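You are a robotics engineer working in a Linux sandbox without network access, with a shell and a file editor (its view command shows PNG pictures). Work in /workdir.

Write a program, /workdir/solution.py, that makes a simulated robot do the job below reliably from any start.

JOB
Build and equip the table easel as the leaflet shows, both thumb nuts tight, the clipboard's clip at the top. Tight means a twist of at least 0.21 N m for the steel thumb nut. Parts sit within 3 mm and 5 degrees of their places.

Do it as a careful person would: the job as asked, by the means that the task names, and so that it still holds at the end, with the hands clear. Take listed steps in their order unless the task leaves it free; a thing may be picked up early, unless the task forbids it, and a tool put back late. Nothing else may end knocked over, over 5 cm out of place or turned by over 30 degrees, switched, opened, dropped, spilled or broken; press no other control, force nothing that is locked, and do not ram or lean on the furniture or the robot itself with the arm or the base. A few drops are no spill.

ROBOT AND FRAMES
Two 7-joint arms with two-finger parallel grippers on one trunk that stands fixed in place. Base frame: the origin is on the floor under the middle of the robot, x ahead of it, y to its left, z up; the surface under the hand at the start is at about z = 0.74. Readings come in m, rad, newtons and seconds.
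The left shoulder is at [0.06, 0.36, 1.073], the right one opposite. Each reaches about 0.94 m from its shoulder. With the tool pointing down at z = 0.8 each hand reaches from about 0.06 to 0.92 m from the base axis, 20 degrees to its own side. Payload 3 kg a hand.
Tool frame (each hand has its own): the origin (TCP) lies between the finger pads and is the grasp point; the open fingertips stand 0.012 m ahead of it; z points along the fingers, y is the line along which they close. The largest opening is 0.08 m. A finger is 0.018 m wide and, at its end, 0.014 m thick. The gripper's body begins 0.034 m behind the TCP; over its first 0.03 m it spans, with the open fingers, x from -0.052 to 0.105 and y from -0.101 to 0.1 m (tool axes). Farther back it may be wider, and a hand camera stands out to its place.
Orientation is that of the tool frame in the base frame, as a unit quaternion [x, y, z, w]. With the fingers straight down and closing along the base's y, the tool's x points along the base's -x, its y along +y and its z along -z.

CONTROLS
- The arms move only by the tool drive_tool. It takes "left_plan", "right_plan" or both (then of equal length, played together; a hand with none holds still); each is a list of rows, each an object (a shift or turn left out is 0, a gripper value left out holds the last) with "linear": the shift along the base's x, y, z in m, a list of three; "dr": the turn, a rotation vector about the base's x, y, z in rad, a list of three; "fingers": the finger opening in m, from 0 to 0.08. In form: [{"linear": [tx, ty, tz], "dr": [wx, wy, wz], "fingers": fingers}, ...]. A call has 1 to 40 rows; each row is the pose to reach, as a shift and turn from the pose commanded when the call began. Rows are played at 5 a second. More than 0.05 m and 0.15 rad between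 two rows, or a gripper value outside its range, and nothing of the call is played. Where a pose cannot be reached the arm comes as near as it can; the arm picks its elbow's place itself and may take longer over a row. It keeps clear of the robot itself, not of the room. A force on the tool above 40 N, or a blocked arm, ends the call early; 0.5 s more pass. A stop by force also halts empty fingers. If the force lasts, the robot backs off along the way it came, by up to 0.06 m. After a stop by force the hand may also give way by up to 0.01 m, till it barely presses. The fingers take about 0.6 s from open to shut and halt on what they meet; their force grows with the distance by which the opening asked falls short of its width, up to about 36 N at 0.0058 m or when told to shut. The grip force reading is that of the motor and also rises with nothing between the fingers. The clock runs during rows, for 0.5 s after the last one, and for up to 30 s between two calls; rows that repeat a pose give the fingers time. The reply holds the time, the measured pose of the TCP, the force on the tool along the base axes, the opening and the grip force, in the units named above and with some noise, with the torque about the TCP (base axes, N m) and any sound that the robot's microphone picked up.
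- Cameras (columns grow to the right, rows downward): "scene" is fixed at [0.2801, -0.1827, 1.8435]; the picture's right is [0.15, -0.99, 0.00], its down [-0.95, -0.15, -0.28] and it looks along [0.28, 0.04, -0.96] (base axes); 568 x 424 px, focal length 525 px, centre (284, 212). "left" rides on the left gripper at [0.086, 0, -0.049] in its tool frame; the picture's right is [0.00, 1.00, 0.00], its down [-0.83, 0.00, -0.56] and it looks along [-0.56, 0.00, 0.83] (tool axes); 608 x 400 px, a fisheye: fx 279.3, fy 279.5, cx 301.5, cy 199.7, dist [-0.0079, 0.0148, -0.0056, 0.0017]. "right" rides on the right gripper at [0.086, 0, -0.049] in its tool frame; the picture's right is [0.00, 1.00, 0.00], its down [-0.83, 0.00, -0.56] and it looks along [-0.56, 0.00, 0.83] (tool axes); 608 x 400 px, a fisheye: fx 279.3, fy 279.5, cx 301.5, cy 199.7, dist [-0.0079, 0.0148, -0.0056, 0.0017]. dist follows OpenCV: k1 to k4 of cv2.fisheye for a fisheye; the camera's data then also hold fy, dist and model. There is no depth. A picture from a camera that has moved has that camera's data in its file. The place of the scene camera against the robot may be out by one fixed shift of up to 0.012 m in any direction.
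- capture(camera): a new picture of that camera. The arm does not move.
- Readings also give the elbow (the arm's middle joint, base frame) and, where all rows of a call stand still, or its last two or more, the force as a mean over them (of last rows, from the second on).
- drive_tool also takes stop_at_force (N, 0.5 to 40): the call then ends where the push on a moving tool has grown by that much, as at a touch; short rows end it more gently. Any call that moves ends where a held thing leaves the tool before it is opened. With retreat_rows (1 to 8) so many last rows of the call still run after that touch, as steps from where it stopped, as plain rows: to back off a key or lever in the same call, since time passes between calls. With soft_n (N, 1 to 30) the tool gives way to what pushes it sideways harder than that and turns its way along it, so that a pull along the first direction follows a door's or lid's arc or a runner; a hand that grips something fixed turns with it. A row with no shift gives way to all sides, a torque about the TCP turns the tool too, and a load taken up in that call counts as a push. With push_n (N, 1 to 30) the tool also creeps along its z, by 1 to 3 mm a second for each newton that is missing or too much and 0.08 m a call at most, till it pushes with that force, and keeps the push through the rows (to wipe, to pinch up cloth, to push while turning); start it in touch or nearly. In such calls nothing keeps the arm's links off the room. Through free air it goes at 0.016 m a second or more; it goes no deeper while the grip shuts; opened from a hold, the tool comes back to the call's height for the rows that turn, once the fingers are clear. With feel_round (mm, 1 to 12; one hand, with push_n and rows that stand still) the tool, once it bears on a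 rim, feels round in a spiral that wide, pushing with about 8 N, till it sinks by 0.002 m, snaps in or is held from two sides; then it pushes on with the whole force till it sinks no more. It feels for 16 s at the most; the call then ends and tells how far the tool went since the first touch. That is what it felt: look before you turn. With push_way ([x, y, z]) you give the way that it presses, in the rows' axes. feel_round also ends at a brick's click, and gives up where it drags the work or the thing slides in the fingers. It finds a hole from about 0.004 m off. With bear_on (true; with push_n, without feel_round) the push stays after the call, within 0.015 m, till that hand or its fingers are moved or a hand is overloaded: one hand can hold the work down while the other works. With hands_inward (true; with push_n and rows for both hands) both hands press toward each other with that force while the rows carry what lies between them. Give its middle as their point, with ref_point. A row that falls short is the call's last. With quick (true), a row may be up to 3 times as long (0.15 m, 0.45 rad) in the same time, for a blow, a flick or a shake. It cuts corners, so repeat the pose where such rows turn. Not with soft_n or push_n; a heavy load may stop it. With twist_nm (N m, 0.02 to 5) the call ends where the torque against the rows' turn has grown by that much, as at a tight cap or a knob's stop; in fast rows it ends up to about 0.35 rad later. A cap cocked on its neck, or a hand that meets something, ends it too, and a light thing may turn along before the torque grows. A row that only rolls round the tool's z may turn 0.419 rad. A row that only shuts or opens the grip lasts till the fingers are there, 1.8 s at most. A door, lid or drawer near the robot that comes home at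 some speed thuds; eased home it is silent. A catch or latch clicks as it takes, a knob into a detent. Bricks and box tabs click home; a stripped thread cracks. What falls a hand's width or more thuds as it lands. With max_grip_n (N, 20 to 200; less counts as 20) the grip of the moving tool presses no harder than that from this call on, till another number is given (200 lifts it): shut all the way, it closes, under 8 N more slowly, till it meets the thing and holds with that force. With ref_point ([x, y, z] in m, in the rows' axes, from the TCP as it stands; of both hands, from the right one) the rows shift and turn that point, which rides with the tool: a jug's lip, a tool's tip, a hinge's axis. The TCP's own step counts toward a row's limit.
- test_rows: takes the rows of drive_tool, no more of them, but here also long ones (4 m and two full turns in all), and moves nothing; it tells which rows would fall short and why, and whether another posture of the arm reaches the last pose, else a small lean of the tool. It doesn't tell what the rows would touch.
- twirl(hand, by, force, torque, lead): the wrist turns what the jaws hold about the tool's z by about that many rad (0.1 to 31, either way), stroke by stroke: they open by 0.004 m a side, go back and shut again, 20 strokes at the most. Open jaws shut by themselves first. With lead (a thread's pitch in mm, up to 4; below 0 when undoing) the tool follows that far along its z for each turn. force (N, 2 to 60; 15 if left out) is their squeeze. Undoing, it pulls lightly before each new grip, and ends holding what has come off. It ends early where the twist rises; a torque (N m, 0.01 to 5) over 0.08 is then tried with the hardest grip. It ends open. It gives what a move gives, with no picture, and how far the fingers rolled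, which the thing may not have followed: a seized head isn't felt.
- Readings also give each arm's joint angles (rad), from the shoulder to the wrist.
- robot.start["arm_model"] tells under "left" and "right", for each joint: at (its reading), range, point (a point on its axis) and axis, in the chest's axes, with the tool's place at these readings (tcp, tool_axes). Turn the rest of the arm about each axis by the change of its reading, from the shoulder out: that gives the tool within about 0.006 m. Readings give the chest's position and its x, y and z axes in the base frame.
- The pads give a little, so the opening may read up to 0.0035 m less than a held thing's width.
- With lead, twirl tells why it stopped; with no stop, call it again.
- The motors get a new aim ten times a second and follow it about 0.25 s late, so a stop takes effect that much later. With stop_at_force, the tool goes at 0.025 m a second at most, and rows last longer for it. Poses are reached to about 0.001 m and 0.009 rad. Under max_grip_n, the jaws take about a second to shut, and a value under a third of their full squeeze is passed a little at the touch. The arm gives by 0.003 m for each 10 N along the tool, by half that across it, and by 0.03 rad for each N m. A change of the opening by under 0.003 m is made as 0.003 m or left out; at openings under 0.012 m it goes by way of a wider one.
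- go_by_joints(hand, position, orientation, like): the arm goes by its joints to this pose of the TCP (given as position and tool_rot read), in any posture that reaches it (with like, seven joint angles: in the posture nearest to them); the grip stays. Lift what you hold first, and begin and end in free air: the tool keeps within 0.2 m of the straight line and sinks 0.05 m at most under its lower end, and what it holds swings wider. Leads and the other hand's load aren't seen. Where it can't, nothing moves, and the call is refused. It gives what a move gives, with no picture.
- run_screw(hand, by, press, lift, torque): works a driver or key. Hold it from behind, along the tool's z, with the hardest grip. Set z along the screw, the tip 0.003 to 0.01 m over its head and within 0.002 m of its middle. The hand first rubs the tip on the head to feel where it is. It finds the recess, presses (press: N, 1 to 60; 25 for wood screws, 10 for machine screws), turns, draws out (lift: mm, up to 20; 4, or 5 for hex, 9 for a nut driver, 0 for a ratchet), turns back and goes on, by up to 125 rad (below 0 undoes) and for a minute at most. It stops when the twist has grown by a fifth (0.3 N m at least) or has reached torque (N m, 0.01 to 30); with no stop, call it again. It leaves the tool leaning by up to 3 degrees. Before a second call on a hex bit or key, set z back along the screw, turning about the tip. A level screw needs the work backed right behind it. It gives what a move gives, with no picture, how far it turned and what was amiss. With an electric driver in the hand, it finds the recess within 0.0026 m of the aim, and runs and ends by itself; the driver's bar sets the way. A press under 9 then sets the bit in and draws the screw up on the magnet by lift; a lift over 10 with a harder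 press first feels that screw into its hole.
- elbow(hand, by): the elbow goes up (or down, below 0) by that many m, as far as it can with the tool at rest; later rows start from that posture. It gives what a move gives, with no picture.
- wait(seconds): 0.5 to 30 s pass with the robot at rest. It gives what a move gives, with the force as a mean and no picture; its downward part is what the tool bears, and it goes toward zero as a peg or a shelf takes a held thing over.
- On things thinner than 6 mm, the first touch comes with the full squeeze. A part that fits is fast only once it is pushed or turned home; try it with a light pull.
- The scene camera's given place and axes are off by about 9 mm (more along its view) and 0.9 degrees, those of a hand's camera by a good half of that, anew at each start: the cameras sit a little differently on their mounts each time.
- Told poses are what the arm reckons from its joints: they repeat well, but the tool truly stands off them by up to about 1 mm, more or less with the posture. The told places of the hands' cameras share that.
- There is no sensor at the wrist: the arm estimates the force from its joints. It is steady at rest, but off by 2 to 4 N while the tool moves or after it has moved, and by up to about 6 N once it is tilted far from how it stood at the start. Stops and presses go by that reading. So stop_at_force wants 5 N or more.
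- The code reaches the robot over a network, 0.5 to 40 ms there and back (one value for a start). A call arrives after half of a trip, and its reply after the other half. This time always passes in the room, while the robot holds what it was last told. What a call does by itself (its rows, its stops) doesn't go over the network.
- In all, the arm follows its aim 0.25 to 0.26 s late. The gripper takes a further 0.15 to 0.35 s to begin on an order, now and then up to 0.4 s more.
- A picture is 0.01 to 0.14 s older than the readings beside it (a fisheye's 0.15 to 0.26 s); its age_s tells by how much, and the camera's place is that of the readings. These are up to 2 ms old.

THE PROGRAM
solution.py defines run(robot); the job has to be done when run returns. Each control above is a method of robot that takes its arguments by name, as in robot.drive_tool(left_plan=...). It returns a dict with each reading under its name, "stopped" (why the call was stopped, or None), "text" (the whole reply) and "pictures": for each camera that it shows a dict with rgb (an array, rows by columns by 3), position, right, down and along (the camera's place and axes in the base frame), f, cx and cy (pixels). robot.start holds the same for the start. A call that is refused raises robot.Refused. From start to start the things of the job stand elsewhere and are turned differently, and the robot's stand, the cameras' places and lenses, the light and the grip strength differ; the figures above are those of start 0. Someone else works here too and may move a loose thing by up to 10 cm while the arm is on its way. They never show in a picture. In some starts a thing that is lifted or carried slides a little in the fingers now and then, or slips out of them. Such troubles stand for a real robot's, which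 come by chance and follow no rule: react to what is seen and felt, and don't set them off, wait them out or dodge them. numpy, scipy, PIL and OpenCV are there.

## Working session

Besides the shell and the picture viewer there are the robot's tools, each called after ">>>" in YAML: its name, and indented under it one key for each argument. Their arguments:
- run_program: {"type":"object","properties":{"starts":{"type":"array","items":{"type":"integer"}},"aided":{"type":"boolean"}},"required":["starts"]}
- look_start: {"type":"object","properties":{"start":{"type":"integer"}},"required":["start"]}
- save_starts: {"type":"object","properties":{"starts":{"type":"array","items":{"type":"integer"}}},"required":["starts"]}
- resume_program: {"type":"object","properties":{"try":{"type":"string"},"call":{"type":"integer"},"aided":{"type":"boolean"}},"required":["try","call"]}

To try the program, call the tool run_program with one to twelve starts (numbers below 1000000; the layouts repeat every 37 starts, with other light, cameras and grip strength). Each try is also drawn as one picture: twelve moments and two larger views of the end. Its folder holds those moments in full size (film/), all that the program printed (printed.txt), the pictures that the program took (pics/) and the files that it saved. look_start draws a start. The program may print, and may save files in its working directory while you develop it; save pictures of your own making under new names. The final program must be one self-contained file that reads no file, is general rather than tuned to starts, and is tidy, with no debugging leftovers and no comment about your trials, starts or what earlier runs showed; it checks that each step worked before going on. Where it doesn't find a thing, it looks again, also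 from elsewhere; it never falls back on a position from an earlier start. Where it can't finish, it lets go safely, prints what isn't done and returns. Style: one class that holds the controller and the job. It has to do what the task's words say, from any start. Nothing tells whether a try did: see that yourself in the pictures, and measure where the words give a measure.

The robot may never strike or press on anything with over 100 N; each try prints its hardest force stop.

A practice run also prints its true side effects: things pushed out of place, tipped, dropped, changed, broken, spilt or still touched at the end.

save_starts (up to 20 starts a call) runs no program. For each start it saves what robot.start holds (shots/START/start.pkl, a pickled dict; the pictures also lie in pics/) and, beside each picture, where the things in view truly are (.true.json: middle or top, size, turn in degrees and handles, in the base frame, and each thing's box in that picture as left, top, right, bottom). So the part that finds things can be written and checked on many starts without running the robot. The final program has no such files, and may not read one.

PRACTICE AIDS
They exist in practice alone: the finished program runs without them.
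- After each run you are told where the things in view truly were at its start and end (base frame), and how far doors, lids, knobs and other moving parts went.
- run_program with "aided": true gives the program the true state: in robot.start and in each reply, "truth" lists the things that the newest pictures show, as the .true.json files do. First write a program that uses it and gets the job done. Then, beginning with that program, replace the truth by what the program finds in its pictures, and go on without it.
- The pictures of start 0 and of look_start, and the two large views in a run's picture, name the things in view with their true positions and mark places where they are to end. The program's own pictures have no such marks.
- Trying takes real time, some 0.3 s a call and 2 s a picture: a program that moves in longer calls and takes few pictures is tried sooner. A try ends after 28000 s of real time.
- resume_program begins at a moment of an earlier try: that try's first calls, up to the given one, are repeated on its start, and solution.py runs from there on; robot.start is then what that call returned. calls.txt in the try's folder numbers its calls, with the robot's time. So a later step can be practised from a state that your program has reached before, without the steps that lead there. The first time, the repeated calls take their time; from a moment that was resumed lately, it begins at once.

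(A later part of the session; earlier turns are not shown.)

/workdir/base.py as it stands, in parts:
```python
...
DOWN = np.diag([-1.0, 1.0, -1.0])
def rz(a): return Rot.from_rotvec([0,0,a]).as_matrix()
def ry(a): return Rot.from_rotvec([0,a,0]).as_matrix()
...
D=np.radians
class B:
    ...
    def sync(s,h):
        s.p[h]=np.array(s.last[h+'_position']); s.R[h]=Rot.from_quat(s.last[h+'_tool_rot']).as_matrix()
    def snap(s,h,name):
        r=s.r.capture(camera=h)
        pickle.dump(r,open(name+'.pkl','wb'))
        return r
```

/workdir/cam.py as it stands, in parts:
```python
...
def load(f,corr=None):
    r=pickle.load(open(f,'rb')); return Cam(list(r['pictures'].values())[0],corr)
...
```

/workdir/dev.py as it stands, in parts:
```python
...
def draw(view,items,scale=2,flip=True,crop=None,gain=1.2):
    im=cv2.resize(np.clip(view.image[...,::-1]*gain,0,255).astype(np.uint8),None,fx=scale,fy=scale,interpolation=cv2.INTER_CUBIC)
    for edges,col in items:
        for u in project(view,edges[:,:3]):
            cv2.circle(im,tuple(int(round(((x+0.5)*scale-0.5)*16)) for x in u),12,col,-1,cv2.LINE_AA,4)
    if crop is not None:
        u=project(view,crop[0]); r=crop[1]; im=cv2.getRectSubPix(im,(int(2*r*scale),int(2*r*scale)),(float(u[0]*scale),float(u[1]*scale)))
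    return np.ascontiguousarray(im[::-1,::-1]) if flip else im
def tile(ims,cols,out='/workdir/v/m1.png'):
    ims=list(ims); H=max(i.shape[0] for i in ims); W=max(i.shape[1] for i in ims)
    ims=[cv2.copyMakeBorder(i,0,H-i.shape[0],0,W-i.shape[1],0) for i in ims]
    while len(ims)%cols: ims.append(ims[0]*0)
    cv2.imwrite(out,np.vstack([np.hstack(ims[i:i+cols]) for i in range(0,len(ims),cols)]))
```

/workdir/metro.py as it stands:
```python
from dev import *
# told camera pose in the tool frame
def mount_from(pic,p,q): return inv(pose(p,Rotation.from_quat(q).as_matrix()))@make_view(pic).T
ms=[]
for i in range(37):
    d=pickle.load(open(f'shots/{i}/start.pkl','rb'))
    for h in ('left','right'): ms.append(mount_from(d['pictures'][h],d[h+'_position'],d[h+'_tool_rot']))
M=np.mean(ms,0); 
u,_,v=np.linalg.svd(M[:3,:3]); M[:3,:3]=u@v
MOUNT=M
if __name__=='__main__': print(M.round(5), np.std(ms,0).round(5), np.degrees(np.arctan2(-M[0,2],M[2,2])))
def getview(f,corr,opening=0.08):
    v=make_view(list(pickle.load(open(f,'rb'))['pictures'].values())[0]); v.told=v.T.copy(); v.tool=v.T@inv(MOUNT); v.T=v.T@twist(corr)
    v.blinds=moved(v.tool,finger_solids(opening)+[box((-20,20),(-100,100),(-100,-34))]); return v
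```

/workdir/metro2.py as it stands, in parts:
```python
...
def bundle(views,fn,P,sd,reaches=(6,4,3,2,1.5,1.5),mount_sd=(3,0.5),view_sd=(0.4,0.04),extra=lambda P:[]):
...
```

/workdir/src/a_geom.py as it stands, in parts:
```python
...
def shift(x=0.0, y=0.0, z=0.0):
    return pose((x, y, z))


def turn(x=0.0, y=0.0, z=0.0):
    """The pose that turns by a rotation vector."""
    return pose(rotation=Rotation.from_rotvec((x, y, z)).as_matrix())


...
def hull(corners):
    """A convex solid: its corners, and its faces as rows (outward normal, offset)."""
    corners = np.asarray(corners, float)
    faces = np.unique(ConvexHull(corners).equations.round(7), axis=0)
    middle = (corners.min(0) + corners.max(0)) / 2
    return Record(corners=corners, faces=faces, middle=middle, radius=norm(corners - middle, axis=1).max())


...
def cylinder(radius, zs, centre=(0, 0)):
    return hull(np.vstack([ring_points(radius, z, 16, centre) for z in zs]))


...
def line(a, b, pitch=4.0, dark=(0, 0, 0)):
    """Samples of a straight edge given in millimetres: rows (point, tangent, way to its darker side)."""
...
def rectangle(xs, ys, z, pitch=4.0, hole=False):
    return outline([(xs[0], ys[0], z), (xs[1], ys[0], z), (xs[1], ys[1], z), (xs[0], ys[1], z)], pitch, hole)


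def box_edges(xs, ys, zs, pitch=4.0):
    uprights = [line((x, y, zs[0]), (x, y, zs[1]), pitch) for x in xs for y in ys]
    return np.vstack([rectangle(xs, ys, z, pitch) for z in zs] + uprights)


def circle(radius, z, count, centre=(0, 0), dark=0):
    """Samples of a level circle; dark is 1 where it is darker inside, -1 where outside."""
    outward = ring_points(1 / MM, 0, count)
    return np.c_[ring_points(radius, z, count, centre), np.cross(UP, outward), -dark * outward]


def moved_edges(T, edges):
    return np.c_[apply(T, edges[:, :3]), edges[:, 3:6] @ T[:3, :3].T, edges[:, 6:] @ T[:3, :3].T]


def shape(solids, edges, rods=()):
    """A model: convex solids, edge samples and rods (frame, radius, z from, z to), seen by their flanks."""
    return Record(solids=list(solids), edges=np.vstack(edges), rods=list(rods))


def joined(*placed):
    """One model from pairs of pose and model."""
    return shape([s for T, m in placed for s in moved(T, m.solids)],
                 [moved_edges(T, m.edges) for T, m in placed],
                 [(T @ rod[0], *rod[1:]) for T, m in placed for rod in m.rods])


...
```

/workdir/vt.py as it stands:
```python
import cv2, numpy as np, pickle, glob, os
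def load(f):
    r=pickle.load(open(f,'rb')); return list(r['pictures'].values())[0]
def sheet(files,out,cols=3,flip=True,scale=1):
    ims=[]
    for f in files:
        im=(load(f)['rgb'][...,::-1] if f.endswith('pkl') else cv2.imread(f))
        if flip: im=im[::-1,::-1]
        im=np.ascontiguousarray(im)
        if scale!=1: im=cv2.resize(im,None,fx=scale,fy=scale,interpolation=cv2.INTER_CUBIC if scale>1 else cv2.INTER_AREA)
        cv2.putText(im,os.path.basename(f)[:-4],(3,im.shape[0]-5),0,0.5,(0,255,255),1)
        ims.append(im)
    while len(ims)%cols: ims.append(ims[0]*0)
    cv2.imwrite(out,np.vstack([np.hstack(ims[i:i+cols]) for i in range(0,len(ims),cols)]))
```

View /workdir/v/m1.png

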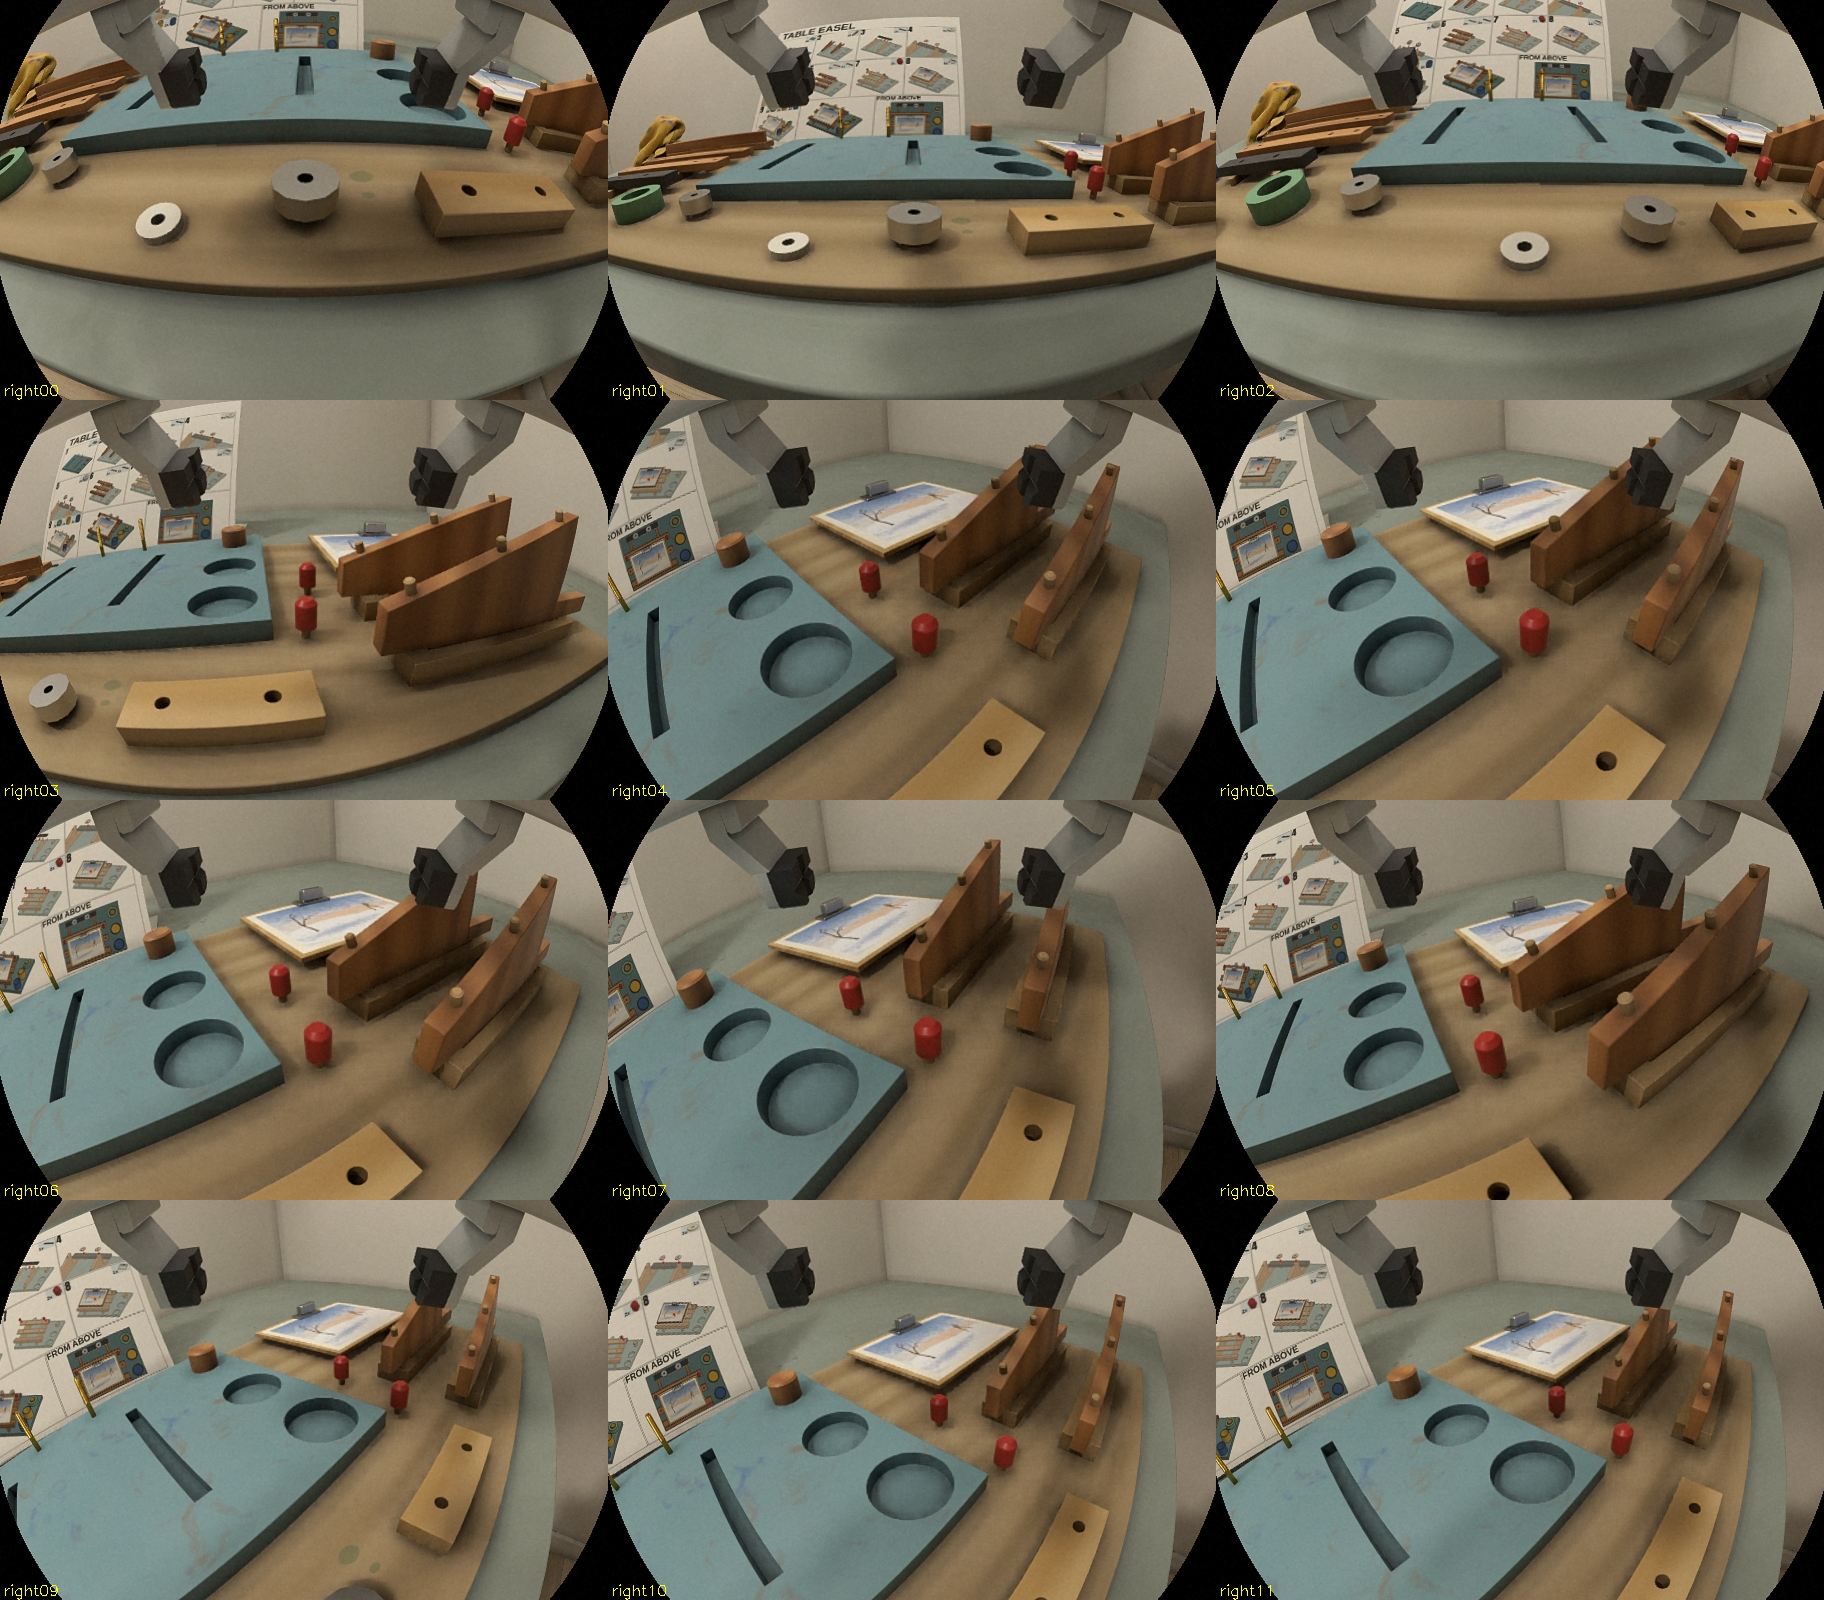

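View /workdir/v/m2.png

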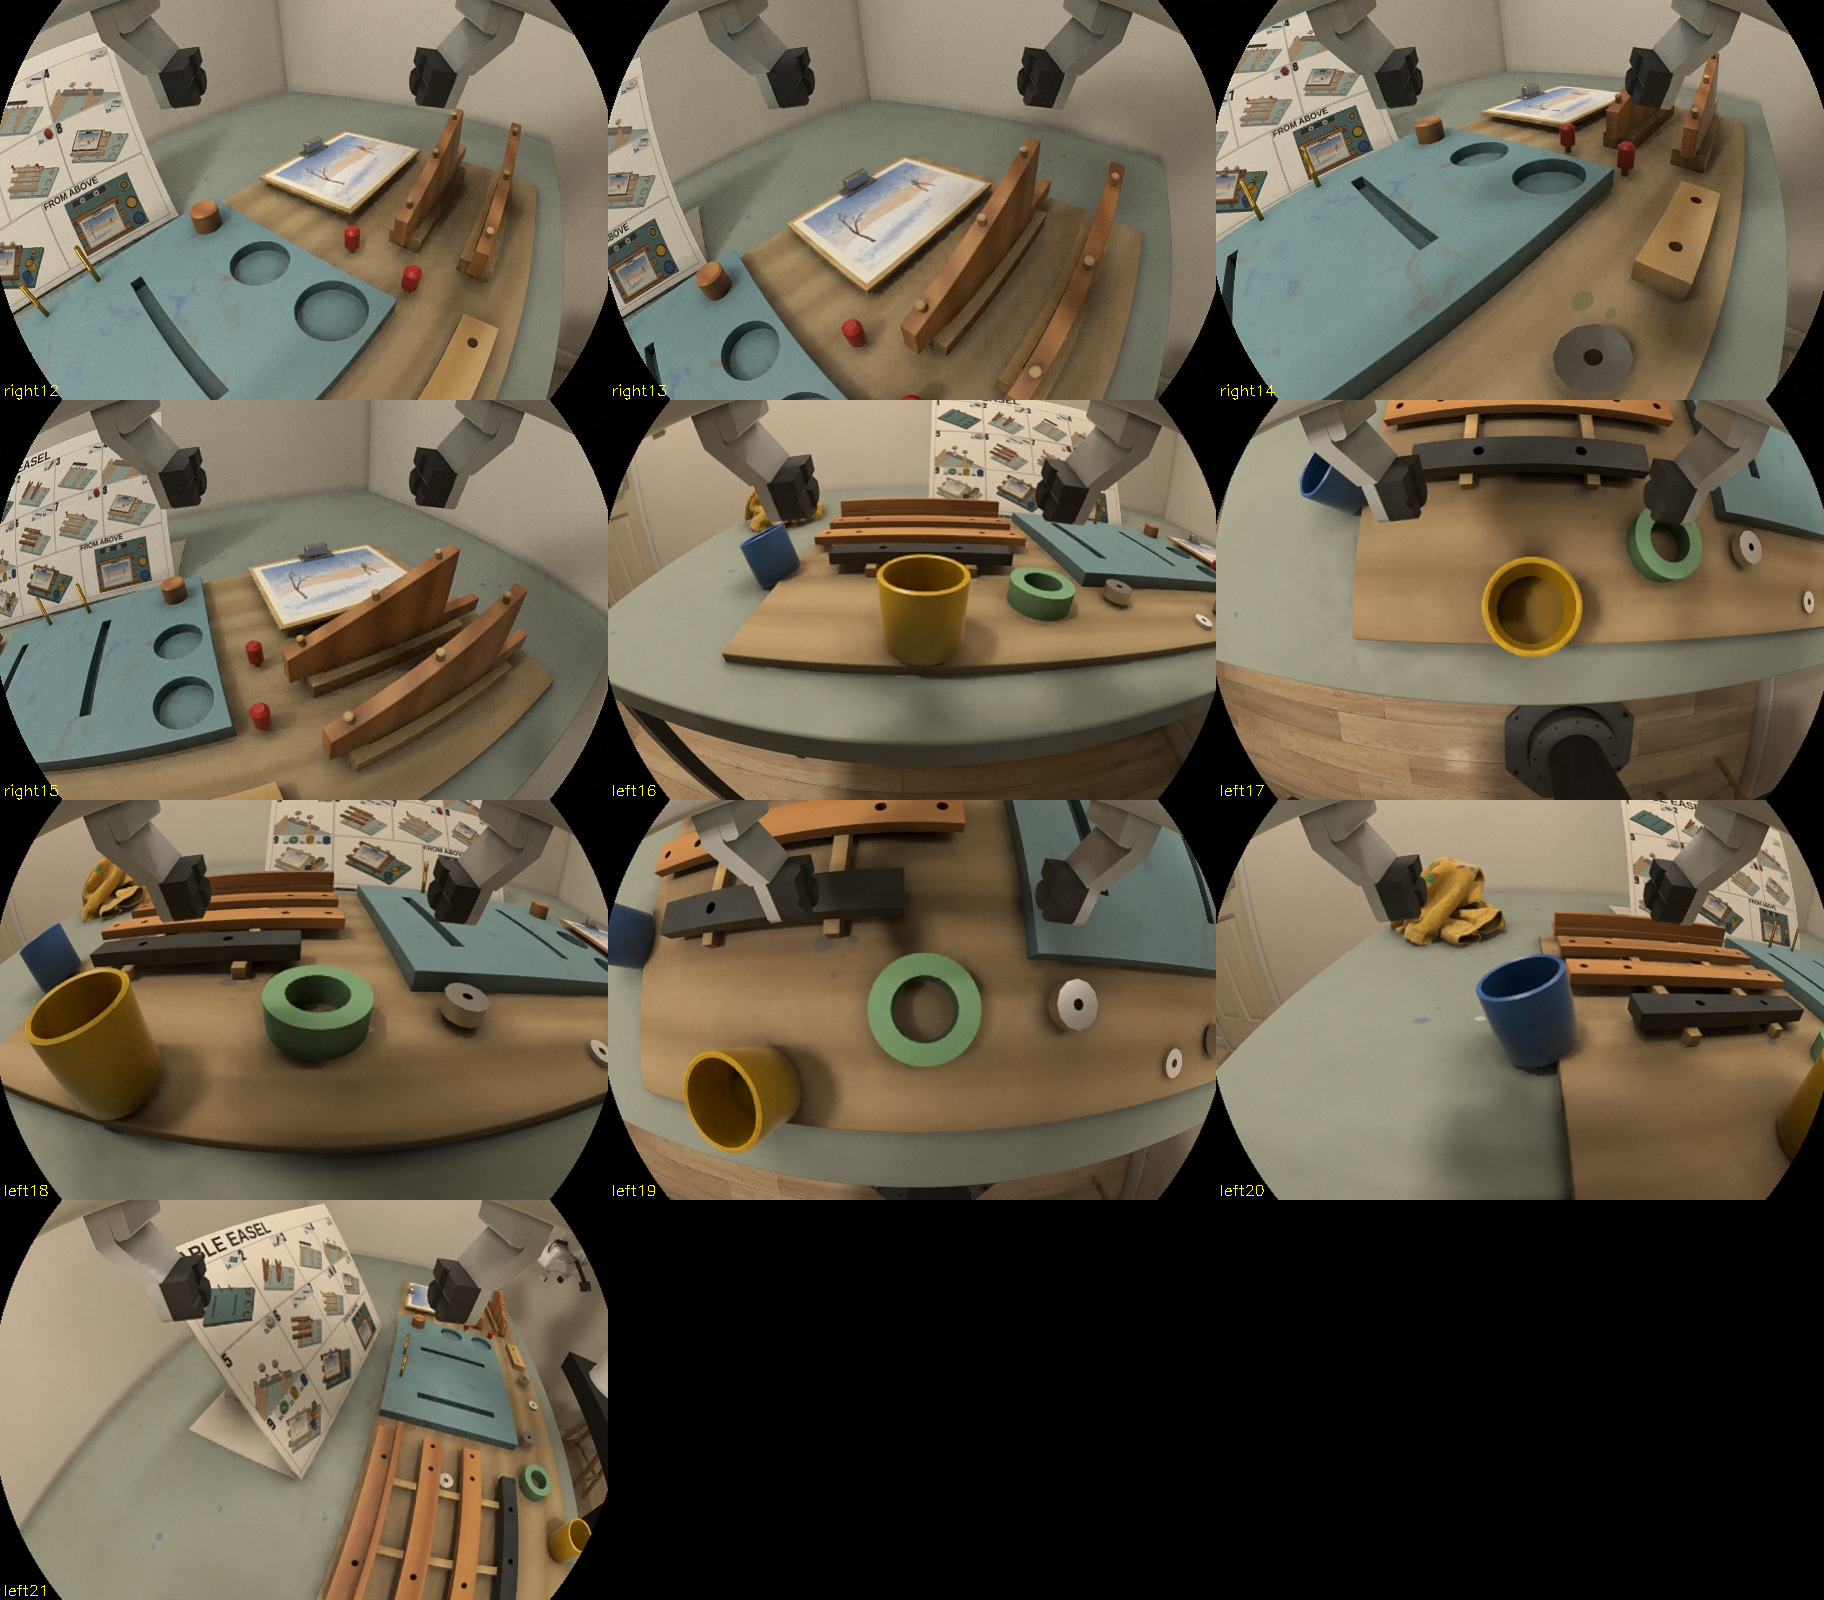

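```bash
cd /workdir; cat base.py > solution.py; cat >> solution.py <<'E'
def run(robot):
    b=B(robot)
    k=[0]
    def go(h,p,R=None,**kw):
        r=b.go(h,p,R,**kw)
        e=np.linalg.norm(np.array(r[h+'_position'])-b.p[h])
        print(np.round(b.p[h],3),r[h+'_position'],r[h+'_joint angles'],r[h+'_elbow'])
        if e>0.003:
            print('   ',r['text'].split('chest axes')[1].split('\n')[1:], list(r.keys())[17:]); b.sync(h)
        return r
    def view(h,target,dist,yaw,tilt,f=None,up=0.90):
        R=rz(D(yaw))@ry(D(tilt))@DOWN
        along=R@np.array([-0.563,0,0.826])
        cam=np.array(target)-dist*along
        p=cam-R@np.array([0.086,0,-0.049])
        up=max(b.p[h][2],p[2],up)
        if b.p[h][2]<up-0.001: go(h,[*b.p[h][:2],up])
        if p[2]<up-0.001: go(h,[*p[:2],up],R)
        r=go(h,p,R,hold=2,f=f)
        b.snap(h,f'{h}{k[0]:02d}'); k[0]+=1
    b.go('left',[0.45,0.55,1.05])
    view('right',[0.455,-0.197,0.757],0.12,0,-15)
    view('right',[0.455,-0.197,0.757],0.14,0,-35)
    view('right',[0.455,-0.133,0.757],0.13,0,-25)
    view('right',[0.513,-0.346,0.763],0.17,-10,-30)
    view('right',[0.54,-0.35,0.763],0.15,-60,-10)
    go('right',b.p['right']+[0,0,0.08])
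    b.last=r=robot.go_by_joints(hand='right',position=[0.6,-0.4,0.98],orientation=[0,1,0,0],like=[0,0.1,0,2.2,0,0.8,0]); b.sync('right'); print(r['text'])
    view('right',[0.73,-0.485,0.775],0.12,0,0)
    view('right',[0.73,-0.485,0.775],0.13,70,-20)
    view('right',[0.73,-0.485,0.775],0.13,-70,-20)
    view('right',[0.67,-0.56,0.765],0.17,90,-25,up=0.95)
    view('right',[0.728,-0.092,0.80],0.13,0,-25,up=0.95)
    for y,z,x in ((-0.20,0.80,0.80),(-0.06,0.80,0.80),(-0.05,0.89,0.855),(-0.17,0.89,0.855),(0.05,0.82,0.81)):
        view('right',[x,y,z],0.15,0,-20)
    view('right',[0.82,-0.20,0.85],0.30,60,-10,up=1.0)
E
```

```text
(no output)
```

>>> run_program:
  starts: [0]
  aided: true

```text
start 0: the program ran to its end; ended at 77 s after 60 calls; force stops 0; side effects: none; picture: runs/008_start0/film.png
truly, at the start (base frame, m): black clamp bar middle [0.545, 0.15, 0.765], turned -90.0 degrees; lipped easel ledge middle [0.73, 0.15, 0.773], turned -90.0 degrees; easel cheek middle [0.54, -0.485, 0.802], turned -180.0 degrees; easel slat middle [0.605, 0.15, 0.764], turned -90.0 degrees; red stop peg middle [0.577, -0.359, 0.763], turned -8.0 degrees; nylon washer middle [0.638, 0.082, 0.751], turned -162.0 degrees; blue water cup middle [0.541, 0.3, 0.769], turned 157.0 degrees; easel cheek middle [0.47, -0.485, 0.802], turned -180.0 degrees; easel slat middle [0.666, 0.15, 0.764], turned -90.0 degrees; red stop peg middle [0.513, -0.346, 0.763], turned 17.0 degrees; nylon washer middle [0.442, -0.133, 0.751], turned -75.0 degrees; yellow water cup middle [0.438, 0.15, 0.772], turned 104.0 degrees; green low-tack tape middle [0.484, 0.055, 0.758], turned -114.0 degrees; sketch clipboard middle [0.67, -0.485, 0.771], turned -90.0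 degrees; steel thumb nut middle [0.486, -0.029, 0.757], turned 179.0 degrees; steel thumb nut middle [0.455, -0.197, 0.757], turned -90.0 degrees
truly, at the end (base frame, m): black clamp bar middle [0.545, 0.15, 0.765], turned -90.0 degrees; lipped easel ledge middle [0.73, 0.15, 0.773], turned -90.0 degrees; easel cheek middle [0.54, -0.485, 0.802], turned -180.0 degrees; easel slat middle [0.605, 0.15, 0.764], turned -90.0 degrees; red stop peg middle [0.577, -0.359, 0.763], turned -8.0 degrees; nylon washer middle [0.638, 0.082, 0.751], turned -162.0 degrees; blue water cup middle [0.541, 0.3, 0.769], turned 157.0 degrees; easel cheek middle [0.47, -0.485, 0.802], turned -180.0 degrees; easel slat middle [0.666, 0.15, 0.764], turned -90.0 degrees; red stop peg middle [0.513, -0.346, 0.763], turned 17.0 degrees; nylon washer middle [0.442, -0.133, 0.751], turned -75.0 degrees; yellow water cup middle [0.438, 0.15, 0.772], turned 104.0 degrees; green low-tack tape middle [0.484, 0.055, 0.758], turned -114.0 degrees; sketch clipboard middle [0.67, -0.485, 0.771], turned -90.0 degrees; steel thumb nut middle [0.486, -0.029, 0.757], turned 179.0 degrees; steel thumb nut middle [0.455, -0.197, 0.757], turned -90.0 degrees
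, 1.096] [0.3, -0.2949, 1.2849]
[ 0.727 -0.478  0.834] [0.7273, -0.4776, 0.8346] [0.419, 0.766, -0.592, 1.824, 0.141, 0.52, 1.101] [0.3239, -0.2933, 1.2531]
[ 0.727 -0.478  0.95 ] [0.7275, -0.4774, 0.951] [0.501, 0.564, -0.696, 1.822, 0.051, 0.719, 1.1] [0.28, -0.3, 1.3063]
[ 0.67  -0.607  0.95 ] [0.6699, -0.6078, 0.9503] [-0.618, 0.579, 0.164, 1.557, 0.314, 1.229, -2.182] [0.264, -0.489, 1.2932]
[ 0.67  -0.607  0.844] [0.6704, -0.6072, 0.8441] [-0.611, 0.737, 0.166, 1.585, 0.316, 1.051, -2.234] [0.291, -0.505, 1.253]
[ 0.67  -0.607  0.95 ] [0.6702, -0.6073, 0.9498] [-0.625, 0.578, 0.175, 1.562, 0.309, 1.222, -2.175] [0.2628, -0.4888, 1.2931]
[ 0.715 -0.092  0.95 ] [0.7151, -0.0932, 0.9511] [0.71, 0.489, -0.333, 1.881, -0.087, 0.405, 0.522] [0.242, -0.239, 1.3149]
[ 0.715 -0.092  0.858] [0.7152, -0.0919, 0.8592] [0.7, 0.667, -0.319, 1.871, -0.035, 0.244, 0.52] [0.2731, -0.2141, 1.273]
[ 0.715 -0.092  0.9  ] [0.7154, -0.0923, 0.9007] [0.714, 0.585, -0.335, 1.885, -0.047, 0.312, 0.513] [0.2591, -0.2239, 1.2941]
[ 0.776 -0.2    0.9  ] [0.7756, -0.1994, 0.9003] [0.405, 0.639, -0.195, 1.73, 0.054, 0.447, 0.22] [0.2991, -0.2749, 1.278]
[ 0.776 -0.2    0.871] [0.7757, -0.1998, 0.8714] [0.398, 0.691, -0.187, 1.724, 0.059, 0.401, 0.222] [0.309, -0.2719, 1.2651]
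[ 0.776 -0.2    0.9  ] [0.7755, -0.2, 0.9002] [0.405, 0.637, -0.195, 1.73, 0.051, 0.45, 0.222] [0.2988, -0.2749, 1.279]
[ 0.776 -0.06   0.9  ] [0.7763, -0.0604, 0.9012] [0.593, 0.773, -0.225, 1.485, -0.002, 0.586, 0.456] [0.3011, -0.22, 1.243]
[ 0.776 -0.06   0.871] [0.7761, -0.0601, 0.8718] [0.586, 0.822, -0.216, 1.484, 0.003, 0.538, 0.459] [0.3081, -0.2161, 1.2289]
[ 0.776 -0.06   0.961] [0.7754, -0.0598, 0.9619] [0.595, 0.681, -0.225, 1.475, -0.012, 0.684, 0.449] [0.2867, -0.229, 1.268]
[ 0.831 -0.05   0.961] [0.831, -0.05, 0.9612] [0.527, 0.901, -0.201, 1.091, 0.016, 0.845, 0.417] [0.3262, -0.224, 1.206]
[ 0.831 -0.17   0.961] [0.8308, -0.1702, 0.9611] [0.421, 0.737, -0.22, 1.388, 0.077, 0.696, 0.229] [0.3161, -0.2649, 1.2529]
[0.786 0.05  0.961] [0.7856, 0.0501, 0.9618] [0.677, 0.935, -0.229, 1.026, -0.005, 0.899, 0.569] [0.307, -0.185, 1.196]
[0.786 0.05  0.891] [0.7854, 0.05, 0.8918] [0.672, 1.023, -0.22, 1.051, -0.005, 0.787, 0.586] [0.3151, -0.18, 1.1691]
[0.786 0.05  1.031] [0.7858, 0.0499, 1.0317] [0.663, 0.892, -0.218, 0.922, -0.014, 1.045, 0.553] [0.305, -0.1911, 1.209]
[ 0.762 -0.301  1.031] [0.7621, -0.3008, 1.0319] [0.068, 0.464, -0.017, 1.548, 0.173, 1.042, -1.075] [0.2751, -0.3469, 1.3191]
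```

```bash
cd /workdir; head -24 runs/008_start0/printed.txt | cut -c1-420; python3 -c "
from vt import *
fs=sorted(glob.glob('runs/008_start0/right*.pkl'))
sheet([fs[i] for i in (5,6,8,9,10,11,12,13,15)],'v/m1.png')
"
```

```text
[ 0.46  -0.197  1.006] [0.4596, -0.198, 1.0056] [0.26, -0.365, 0.152, 2.714, -0.093, 0.55, 0.482] [0.0211, -0.357, 1.3971]
[ 0.46  -0.197  0.81 ] [0.4592, -0.1973, 0.8105] [0.262, 0.267, -0.044, 2.604, -1.25, 0.045, 1.464] [0.218, -0.3209, 1.3563]
[ 0.46  -0.197  0.9  ] [0.4601, -0.1978, 0.8998] [0.105, -0.07, 0.255, 2.766, -0.347, 0.209, 0.691] [0.1151, -0.333, 1.394]
[ 0.423 -0.197  0.9  ] [0.4227, -0.1977, 0.9002] [-0.916, -0.469, 1.396, 2.993, -0.429, -0.335, 1.033] [0.045, -0.2072, 1.361]
[ 0.423 -0.197  0.816] [0.4229, -0.1977, 0.8321] [-1.548, -0.524, 2.176, 2.944, -0.003, -0.572, 0.798] [0.124, -0.1602, 1.3231]
    [] ['right_joint angles', 'right_elbow', 'right hand out of reach, approached as far as the arm can', "right joints allow a turn about the tool's z of", 'chest position', 'chest axes', 'truth', 'pictures']
[ 0.423 -0.198  0.9  ] [0.4231, -0.1966, 0.8992] [-0.88, -0.283, 1.578, 2.995, 0.377, -0.335, 0.377] [0.0668, -0.2392, 1.3761]
[ 0.442 -0.133  0.9  ] [0.4416, -0.1324, 0.8999] [-0.892, -0.314, 1.627, 2.787, 0.377, 0.021, 0.415] [0.06, -0.229, 1.3719]
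[ 0.442 -0.133  0.815] [0.4421, -0.1324, 0.8152] [-1.744, -0.412, 2.459, 2.744, 0.215, -0.246, 0.585] [0.1432, -0.1858, 1.337]
[ 0.442 -0.133  0.9  ] [0.4415, -0.1323, 0.8989] [-0.899, -0.309, 1.635, 2.787, 0.382, 0.017, 0.408] [0.0621, -0.23, 1.372]
[ 0.46  -0.337  0.9  ] [0.4591, -0.3357, 0.899] [-0.946, -0.136, 1.168, 2.988, 0.286, -0.288, 0.131] [0.115, -0.307, 1.39]
[ 0.46  -0.337  0.837] [0.4591, -0.3358, 0.8367] [-2.131, -0.365, 2.246, 2.937, -0.178, -0.532, 0.574] [0.2, -0.2579, 1.3501]
[ 0.46  -0.337  0.9  ] [0.4598, -0.3358, 0.8993] [-1.244, 0.082, 1.625, 2.882, 1.047, -0.398, -0.559] [0.1449, -0.354, 1.3881]
[ 0.534 -0.34   0.9  ] [0.5336, -0.3392, 0.8999] [-1.536, -0.745, 1.696, 2.463, 0.923, 0.745, 0.518] [0.1339, -0.1349, 1.2981]
[ 0.534 -0.34   0.837] [0.534, -0.3401, 0.8364] [-1.714, -0.78, 1.941, 2.44, 1.087, 0.625, 0.433] [0.171, -0.1299, 1.2762]
[ 0.534 -0.34   0.917] [0.5341, -0.3391, 0.9162] [-1.491, -0.738, 1.634, 2.466, 0.894, 0.77, 0.531] [0.1253, -0.138, 1.303]
time_s: 27.9
left_position: [0.4506, 0.5487, 1.0497]
left_tool_rot: [0.0, 1.0, 0.0, 0.001]
left_wrist_force: [0.1, -1.1, 0.3]
left_moment: [0.09, 0.02, -0.01]
left_gripper_width: 0.08
left_finger_force: 0.0
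left_joint angles: [-0.169, -0.33, -0.269, 2.47, -0.103, 0.991, -0.368]
```

View /workdir/v/m1.png

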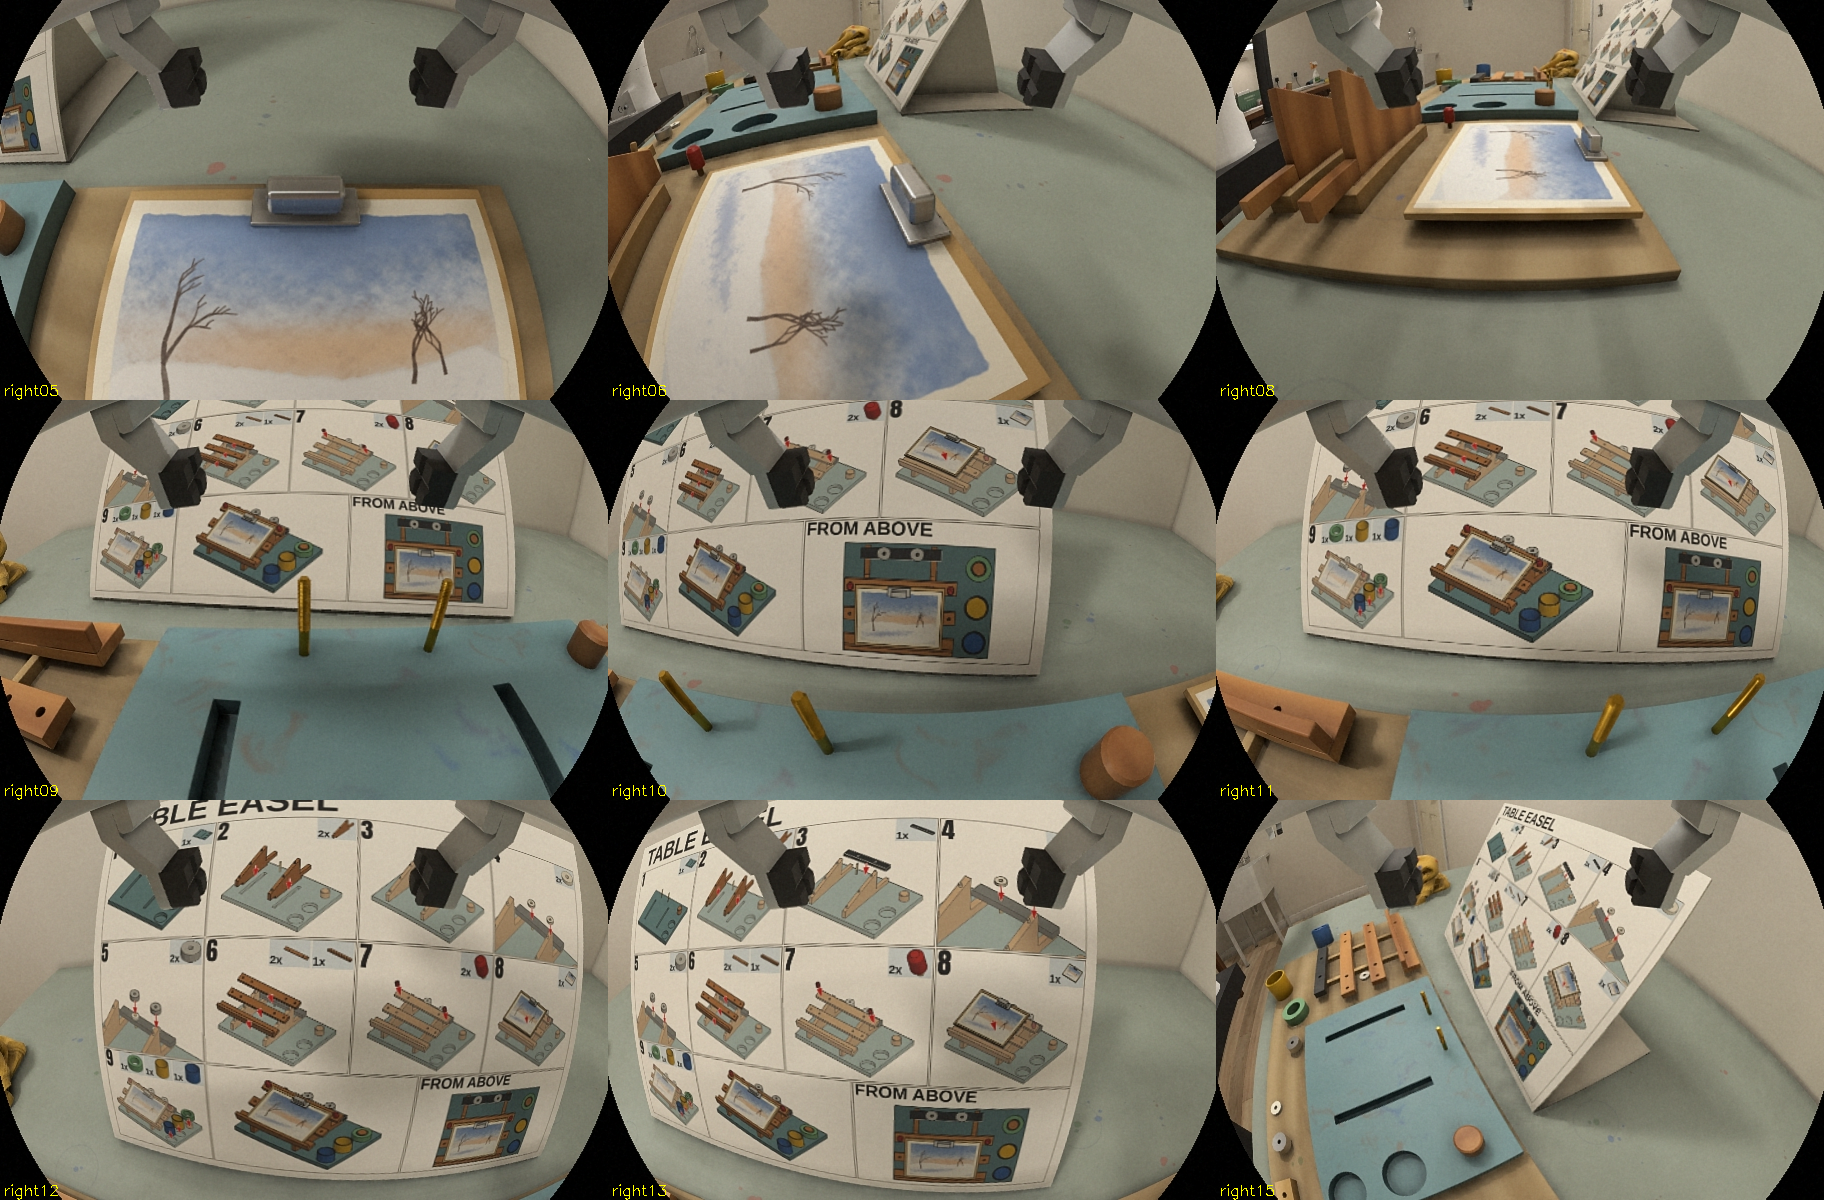

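```bash
cd /workdir; cat > t.py <<'E'
from metro2 import *
C=pickle.load(open('corr1.pkl','rb'))
def V(run,n,h='right'):
    v=getview(f'runs/{run:03d}_start0/{h}{n:02d}.pkl',C[h]); v.hand=h; return v
def cheek(p):
    # x along the cheek to its rear, origin at the middle of the tenon, z=0 at the shoulder
    s=np.tan(20*DEG); top=lambda x:p.h0+(x+98)*s
    prof=[(p.xf,0),(p.xf,top(p.xf)),(p.xr,top(p.xr)),(p.xr,p.th),(p.xt,p.th),(p.xt,0)]
    E=[]
    for y in (-p.w,p.w):
        for a,b in zip(prof,prof[1:]): E.append(line((a[0],y,a[1]),(b[0],y,b[1]),4.1))
        E.append(line((p.xf,y,0),(-72,y,0),4.1)); E.append(line((p.xt,y,0),(85,y,0),4.1))
    for a in prof: E.append(line((a[0],-p.w,a[1]),(a[0],p.w,a[1]),3.1))
    S=[hull(np.array([(x,y,z) for x,z in prof[:3]+[(p.xr,0)] for y in (-p.w,p.w)])*MM),box((p.xr,p.xt),(-p.w,p.w),(0,p.th))]
    rods=[]
    for x in (p.d1,p.d2,p.d3):
        F=shift(x*MM,0,top(x)*MM)@turn(y=-20*DEG); rods.append((F,p.dr,-0.5,6.1)); E.append(moved_edges(F,circle(p.dt,p.dh,8)))
    return shape(S,E,rods)
def world(p):
    c=cheek(p)
    tenon=shape([],[line((s*p.tl,y,0),(s*p.tl,y,-1.5),1) for s in (-1,1) for y in (-6,6)][:1])
    return joined(*[(shift(x*MM,y*MM,p.Z*MM)@turn(z=-90*DEG),c) for x,y in ((p.X1,p.Y1),(p.X2,p.Y2))])
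P=dict(X1=470,X2=540,Y1=-473,Y2=-473,Z=765,h0=25.5,xf=-98,xr=59,xt=122,th=15,w=6,d1=-81,d2=-24,d3=35,dr=3,dt=2,dh=7.5,tl=70)
vs=[V(4,n) for n in (12,13,14,15,16,17,18,19,20,21)]+[V(7,n) for n in (3,4,5,6,7,8,12,13,15)]
dm,P=bundle(vs,world,P,dict(Y1=0.1),reaches=(6,4,3,2,2,1.5,1.5),mount_sd=(0.2,0.02))
ims=[draw(vs[i],[(vs[i].e,(0,255,0))],3,crop=([.5,-.46,.81],135)) for i in (3,15)]
def things(p):
    nut=shape([cylinder(p.nr,(p.nb,p.nh))],[circle(p.nr,p.nh,24),circle(p.nr,p.nb,24),circle(p.nhole,p.nh,12,dark=1),circle(p.nboss,0,16)],[(np.eye(4),p.nr,6,15.1)])
    wa=shape([cylinder(p.wr,(0,p.wh))],[circle(p.wr,p.wh,24),circle(p.whole,p.wh,12,dark=1)])
    peg=shape([cylinder(p.pr,(p.pb,p.pc)),cylinder(p.pt,(p.pc,p.ph))],[circle(p.pt,p.ph,12),circle(p.pr,p.pb,16)],[(np.eye(4),p.pr,9,24.1),(np.eye(4),p.pin,-1,6.1)])
    cup=shape([cylinder(p.cr,(0,p.ch))],[circle(p.cr,p.ch,32),circle(p.ci,p.ch,32),circle(p.cb,0,32)],[(np.eye(4),p.cr,5,44.1)])
    tape=shape([cylinder(p.tr,(0,p.th))],[circle(p.tr,p.th,32),circle(p.ti,p.th,32),circle(p.tr,0,32)],[(np.eye(4),p.tr,0,18.1)])
    cb=shape([box((-70,70),(-95,95),(0,p.bh)),box((p.hx0,p.hx1),(-p.hy,p.hy),(p.kh,p.hh)),box((p.kx0,p.kx1),(-p.ky,p.ky),(0,p.kh))],[rectangle((-p.bx,p.bx),(-p.by,p.by),p.bh,6.1),rectangle((-p.bx,p.bx),(-p.by,p.by),0,6.1),rectangle((p.qx0,p.qx1),(-p.qy,p.qy),p.bh+0.2,6.1),rectangle((p.kx0,p.kx1),(-p.ky,p.ky),p.kh,3.1),box_edges((p.hx0,p.hx1),(-p.hy,p.hy),(p.kh,p.hh),3.1)])
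    blk=shape([box((p.ax0,p.ax1),(p.ay0,p.ay1),(0,p.ah))],[rectangle((p.ax0,p.ax1),(p.ay0,p.ay1),p.ah,4.1)]+[circle(p.ar,p.ah,12,(450,y),1) for y in (p.ah1,p.ah2)])
    mat=shape([],[rectangle((p.mx0,p.mx1),(p.my0,p.my1),0,10.1)])
    z=p.Z*MM
    return joined((shift(p.nx*MM,p.ny*MM,z),nut),(shift(p.wx*MM,p.wy*MM,z),wa),(shift(p.p1x*MM,p.p1y*MM,z),peg),(shift(p.p2x*MM,p.p2y*MM,z),peg),(shift(p.cx*MM,p.cy*MM,z),cup),(shift(p.tx*MM,p.ty*MM,z),tape),(shift(p.BX*MM,p.BY*MM,z+.01),cb),(shift(z=z),blk),(shift(z=z),mat))
P=dict(Z=749,nx=455,ny=-197,nr=13.8,nb=5,nh=16,nhole=3,nboss=8,wx=442,wy=-133,wr=11,wh=5,whole=3.4,p1x=577,p1y=-359,p2x=513,p2y=-346,pr=7,pb=8,pc=26,pt=5,ph=28,pin=3,cx=438,cy=150,cr=25,ci=22,ch=46,cb=24,tx=484,ty=55,tr=27,ti=16,th=19,BX=670,BY=-485,bh=5,bx=70,by=95,qx0=-65,qx1=64,qy=90,kx0=50,kx1=70,ky=24,kh=8,hx0=55,hx1=65,hy=16,hh=24,ax0=435,ax1=465,ay0=-340,ay1=-250,ah=14,ar=3.6,ah1=-270,ah2=-320,mx0=410,mx1=745,my0=-600,my1=285)
vs=[V(4,n) for n in (0,1,10,11,12,13,15,16,19,20,21)]+[V(7,n) for n in (0,1,2,3,4,5,8,9,14)]+[V(7,n,'left') for n in (16,17,18,19,20)]+[V(8,n) for n in (5,6,7,8)]+[V(4,n,'left') for n in (23,24,26,27,31)]
dm,P=bundle(vs,things,P,dict(Z=0.1,mx0=9,mx1=9,my0=9,my1=9),reaches=(10,8,6,4,3,2,2,1.5,1.5),mount_sd=(0.2,0.02))
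ims+=[draw(vs[i],[(vs[i].e,(0,255,0))],4,crop=(c,101)) for i,c in ((12,[.455,-.18,.76]),(14,[.5,-.33,.77]),(20,[.44,.12,.77]),(26,[.72,-.485,.77]))]
tile([cv2.resize(i,(600,600),interpolation=cv2.INTER_AREA) for i in ims],3)
E
time python3 t.py; cp t.py m_things.py
```

```text
median resid 0.20057841390371323
X1=470.86(0.14), X2=540.70(0.12), Y1=-472.99(0.10), Y2=-473.03(0.10), Z=764.20(0.21), h0=25.74(0.08), xf=-98.95(0.17), xr=58.37(0.18), xt=120.43(0.21), th=15.16(0.05), w=5.74(0.01), d1=-84.07(0.16), d2=-23.88(0.16), d3=38.11(0.17), dr=2.94(0.02), dt=2.83(0.02), dh=7.49(0.03), tl=70.00(2.00)
right [0.6  0.07 0.27] [-0.06  0.05  0.03]
view err [0.31 0.46 0.27 0.02 0.02 0.03]
median resid 0.15484759211540222
Z=748.75(0.08), nx=454.98(0.05), ny=-196.33(0.12), nr=13.61(0.02), nb=5.43(0.07), nh=16.41(0.05), nhole=3.12(0.03), nboss=4.84(0.21), wx=442.10(0.06), wy=-132.58(0.13), wr=10.96(0.03), wh=5.44(0.06), whole=3.30(0.04), p1x=576.32(0.08), p1y=-357.61(0.12), p2x=512.66(0.05), p2y=-344.60(0.12), pr=6.71(0.02), pb=9.11(0.06), pc=26.00(2.00), pt=3.98(0.03), ph=28.16(0.05), pin=2.90(0.04), cx=438.22(0.06), cy=150.50(0.16), cr=24.97(0.03), ci=21.84(0.03), ch=46.56(0.06), cb=24.00(2.00), tx=484.27(0.07), ty=55.33(0.14), tr=26.99(0.03), ti=15.96(0.03), th=19.27(0.05), BX=671.61(0.09), BY=-484.84(0.13), bh=-0.05(0.03), bx=70.36(0.05), by=95.64(0.06), qx0=-70.31(0.06), qx1=63.63(0.05), qy=95.64(0.07), kx0=48.15(0.07), kx1=67.47(0.09), ky=24.39(0.08), kh=5.30(0.09), hx0=52.95(0.06), hx1=62.34(0.08), hy=15.64(0.07), hh=20.90(0.09), ax0=435.21(0.04), ax1=464.74(0.03), ay0=-338.37(0.12), ay1=-249.14(0.12), ah=14.13(0.04), ar=3.71(0.02), ah1=-268.92(0.12), ah2=-318.67(0.12), mx0=415.43(0.04), mx1=744.13(0.13), my0=-593.72(0.18), my1=285.41(0.19)
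left [ 0.33  0.41 -0.19] [0.   0.01 0.01]
right [ 0.31 -0.06  0.09] [0.01 0.02 0.02]
view err [0.4  0.95 0.64 0.04 0.02 0.03]
real	0m21.174s
user	0m23.921s
sys	0m0.667s
```

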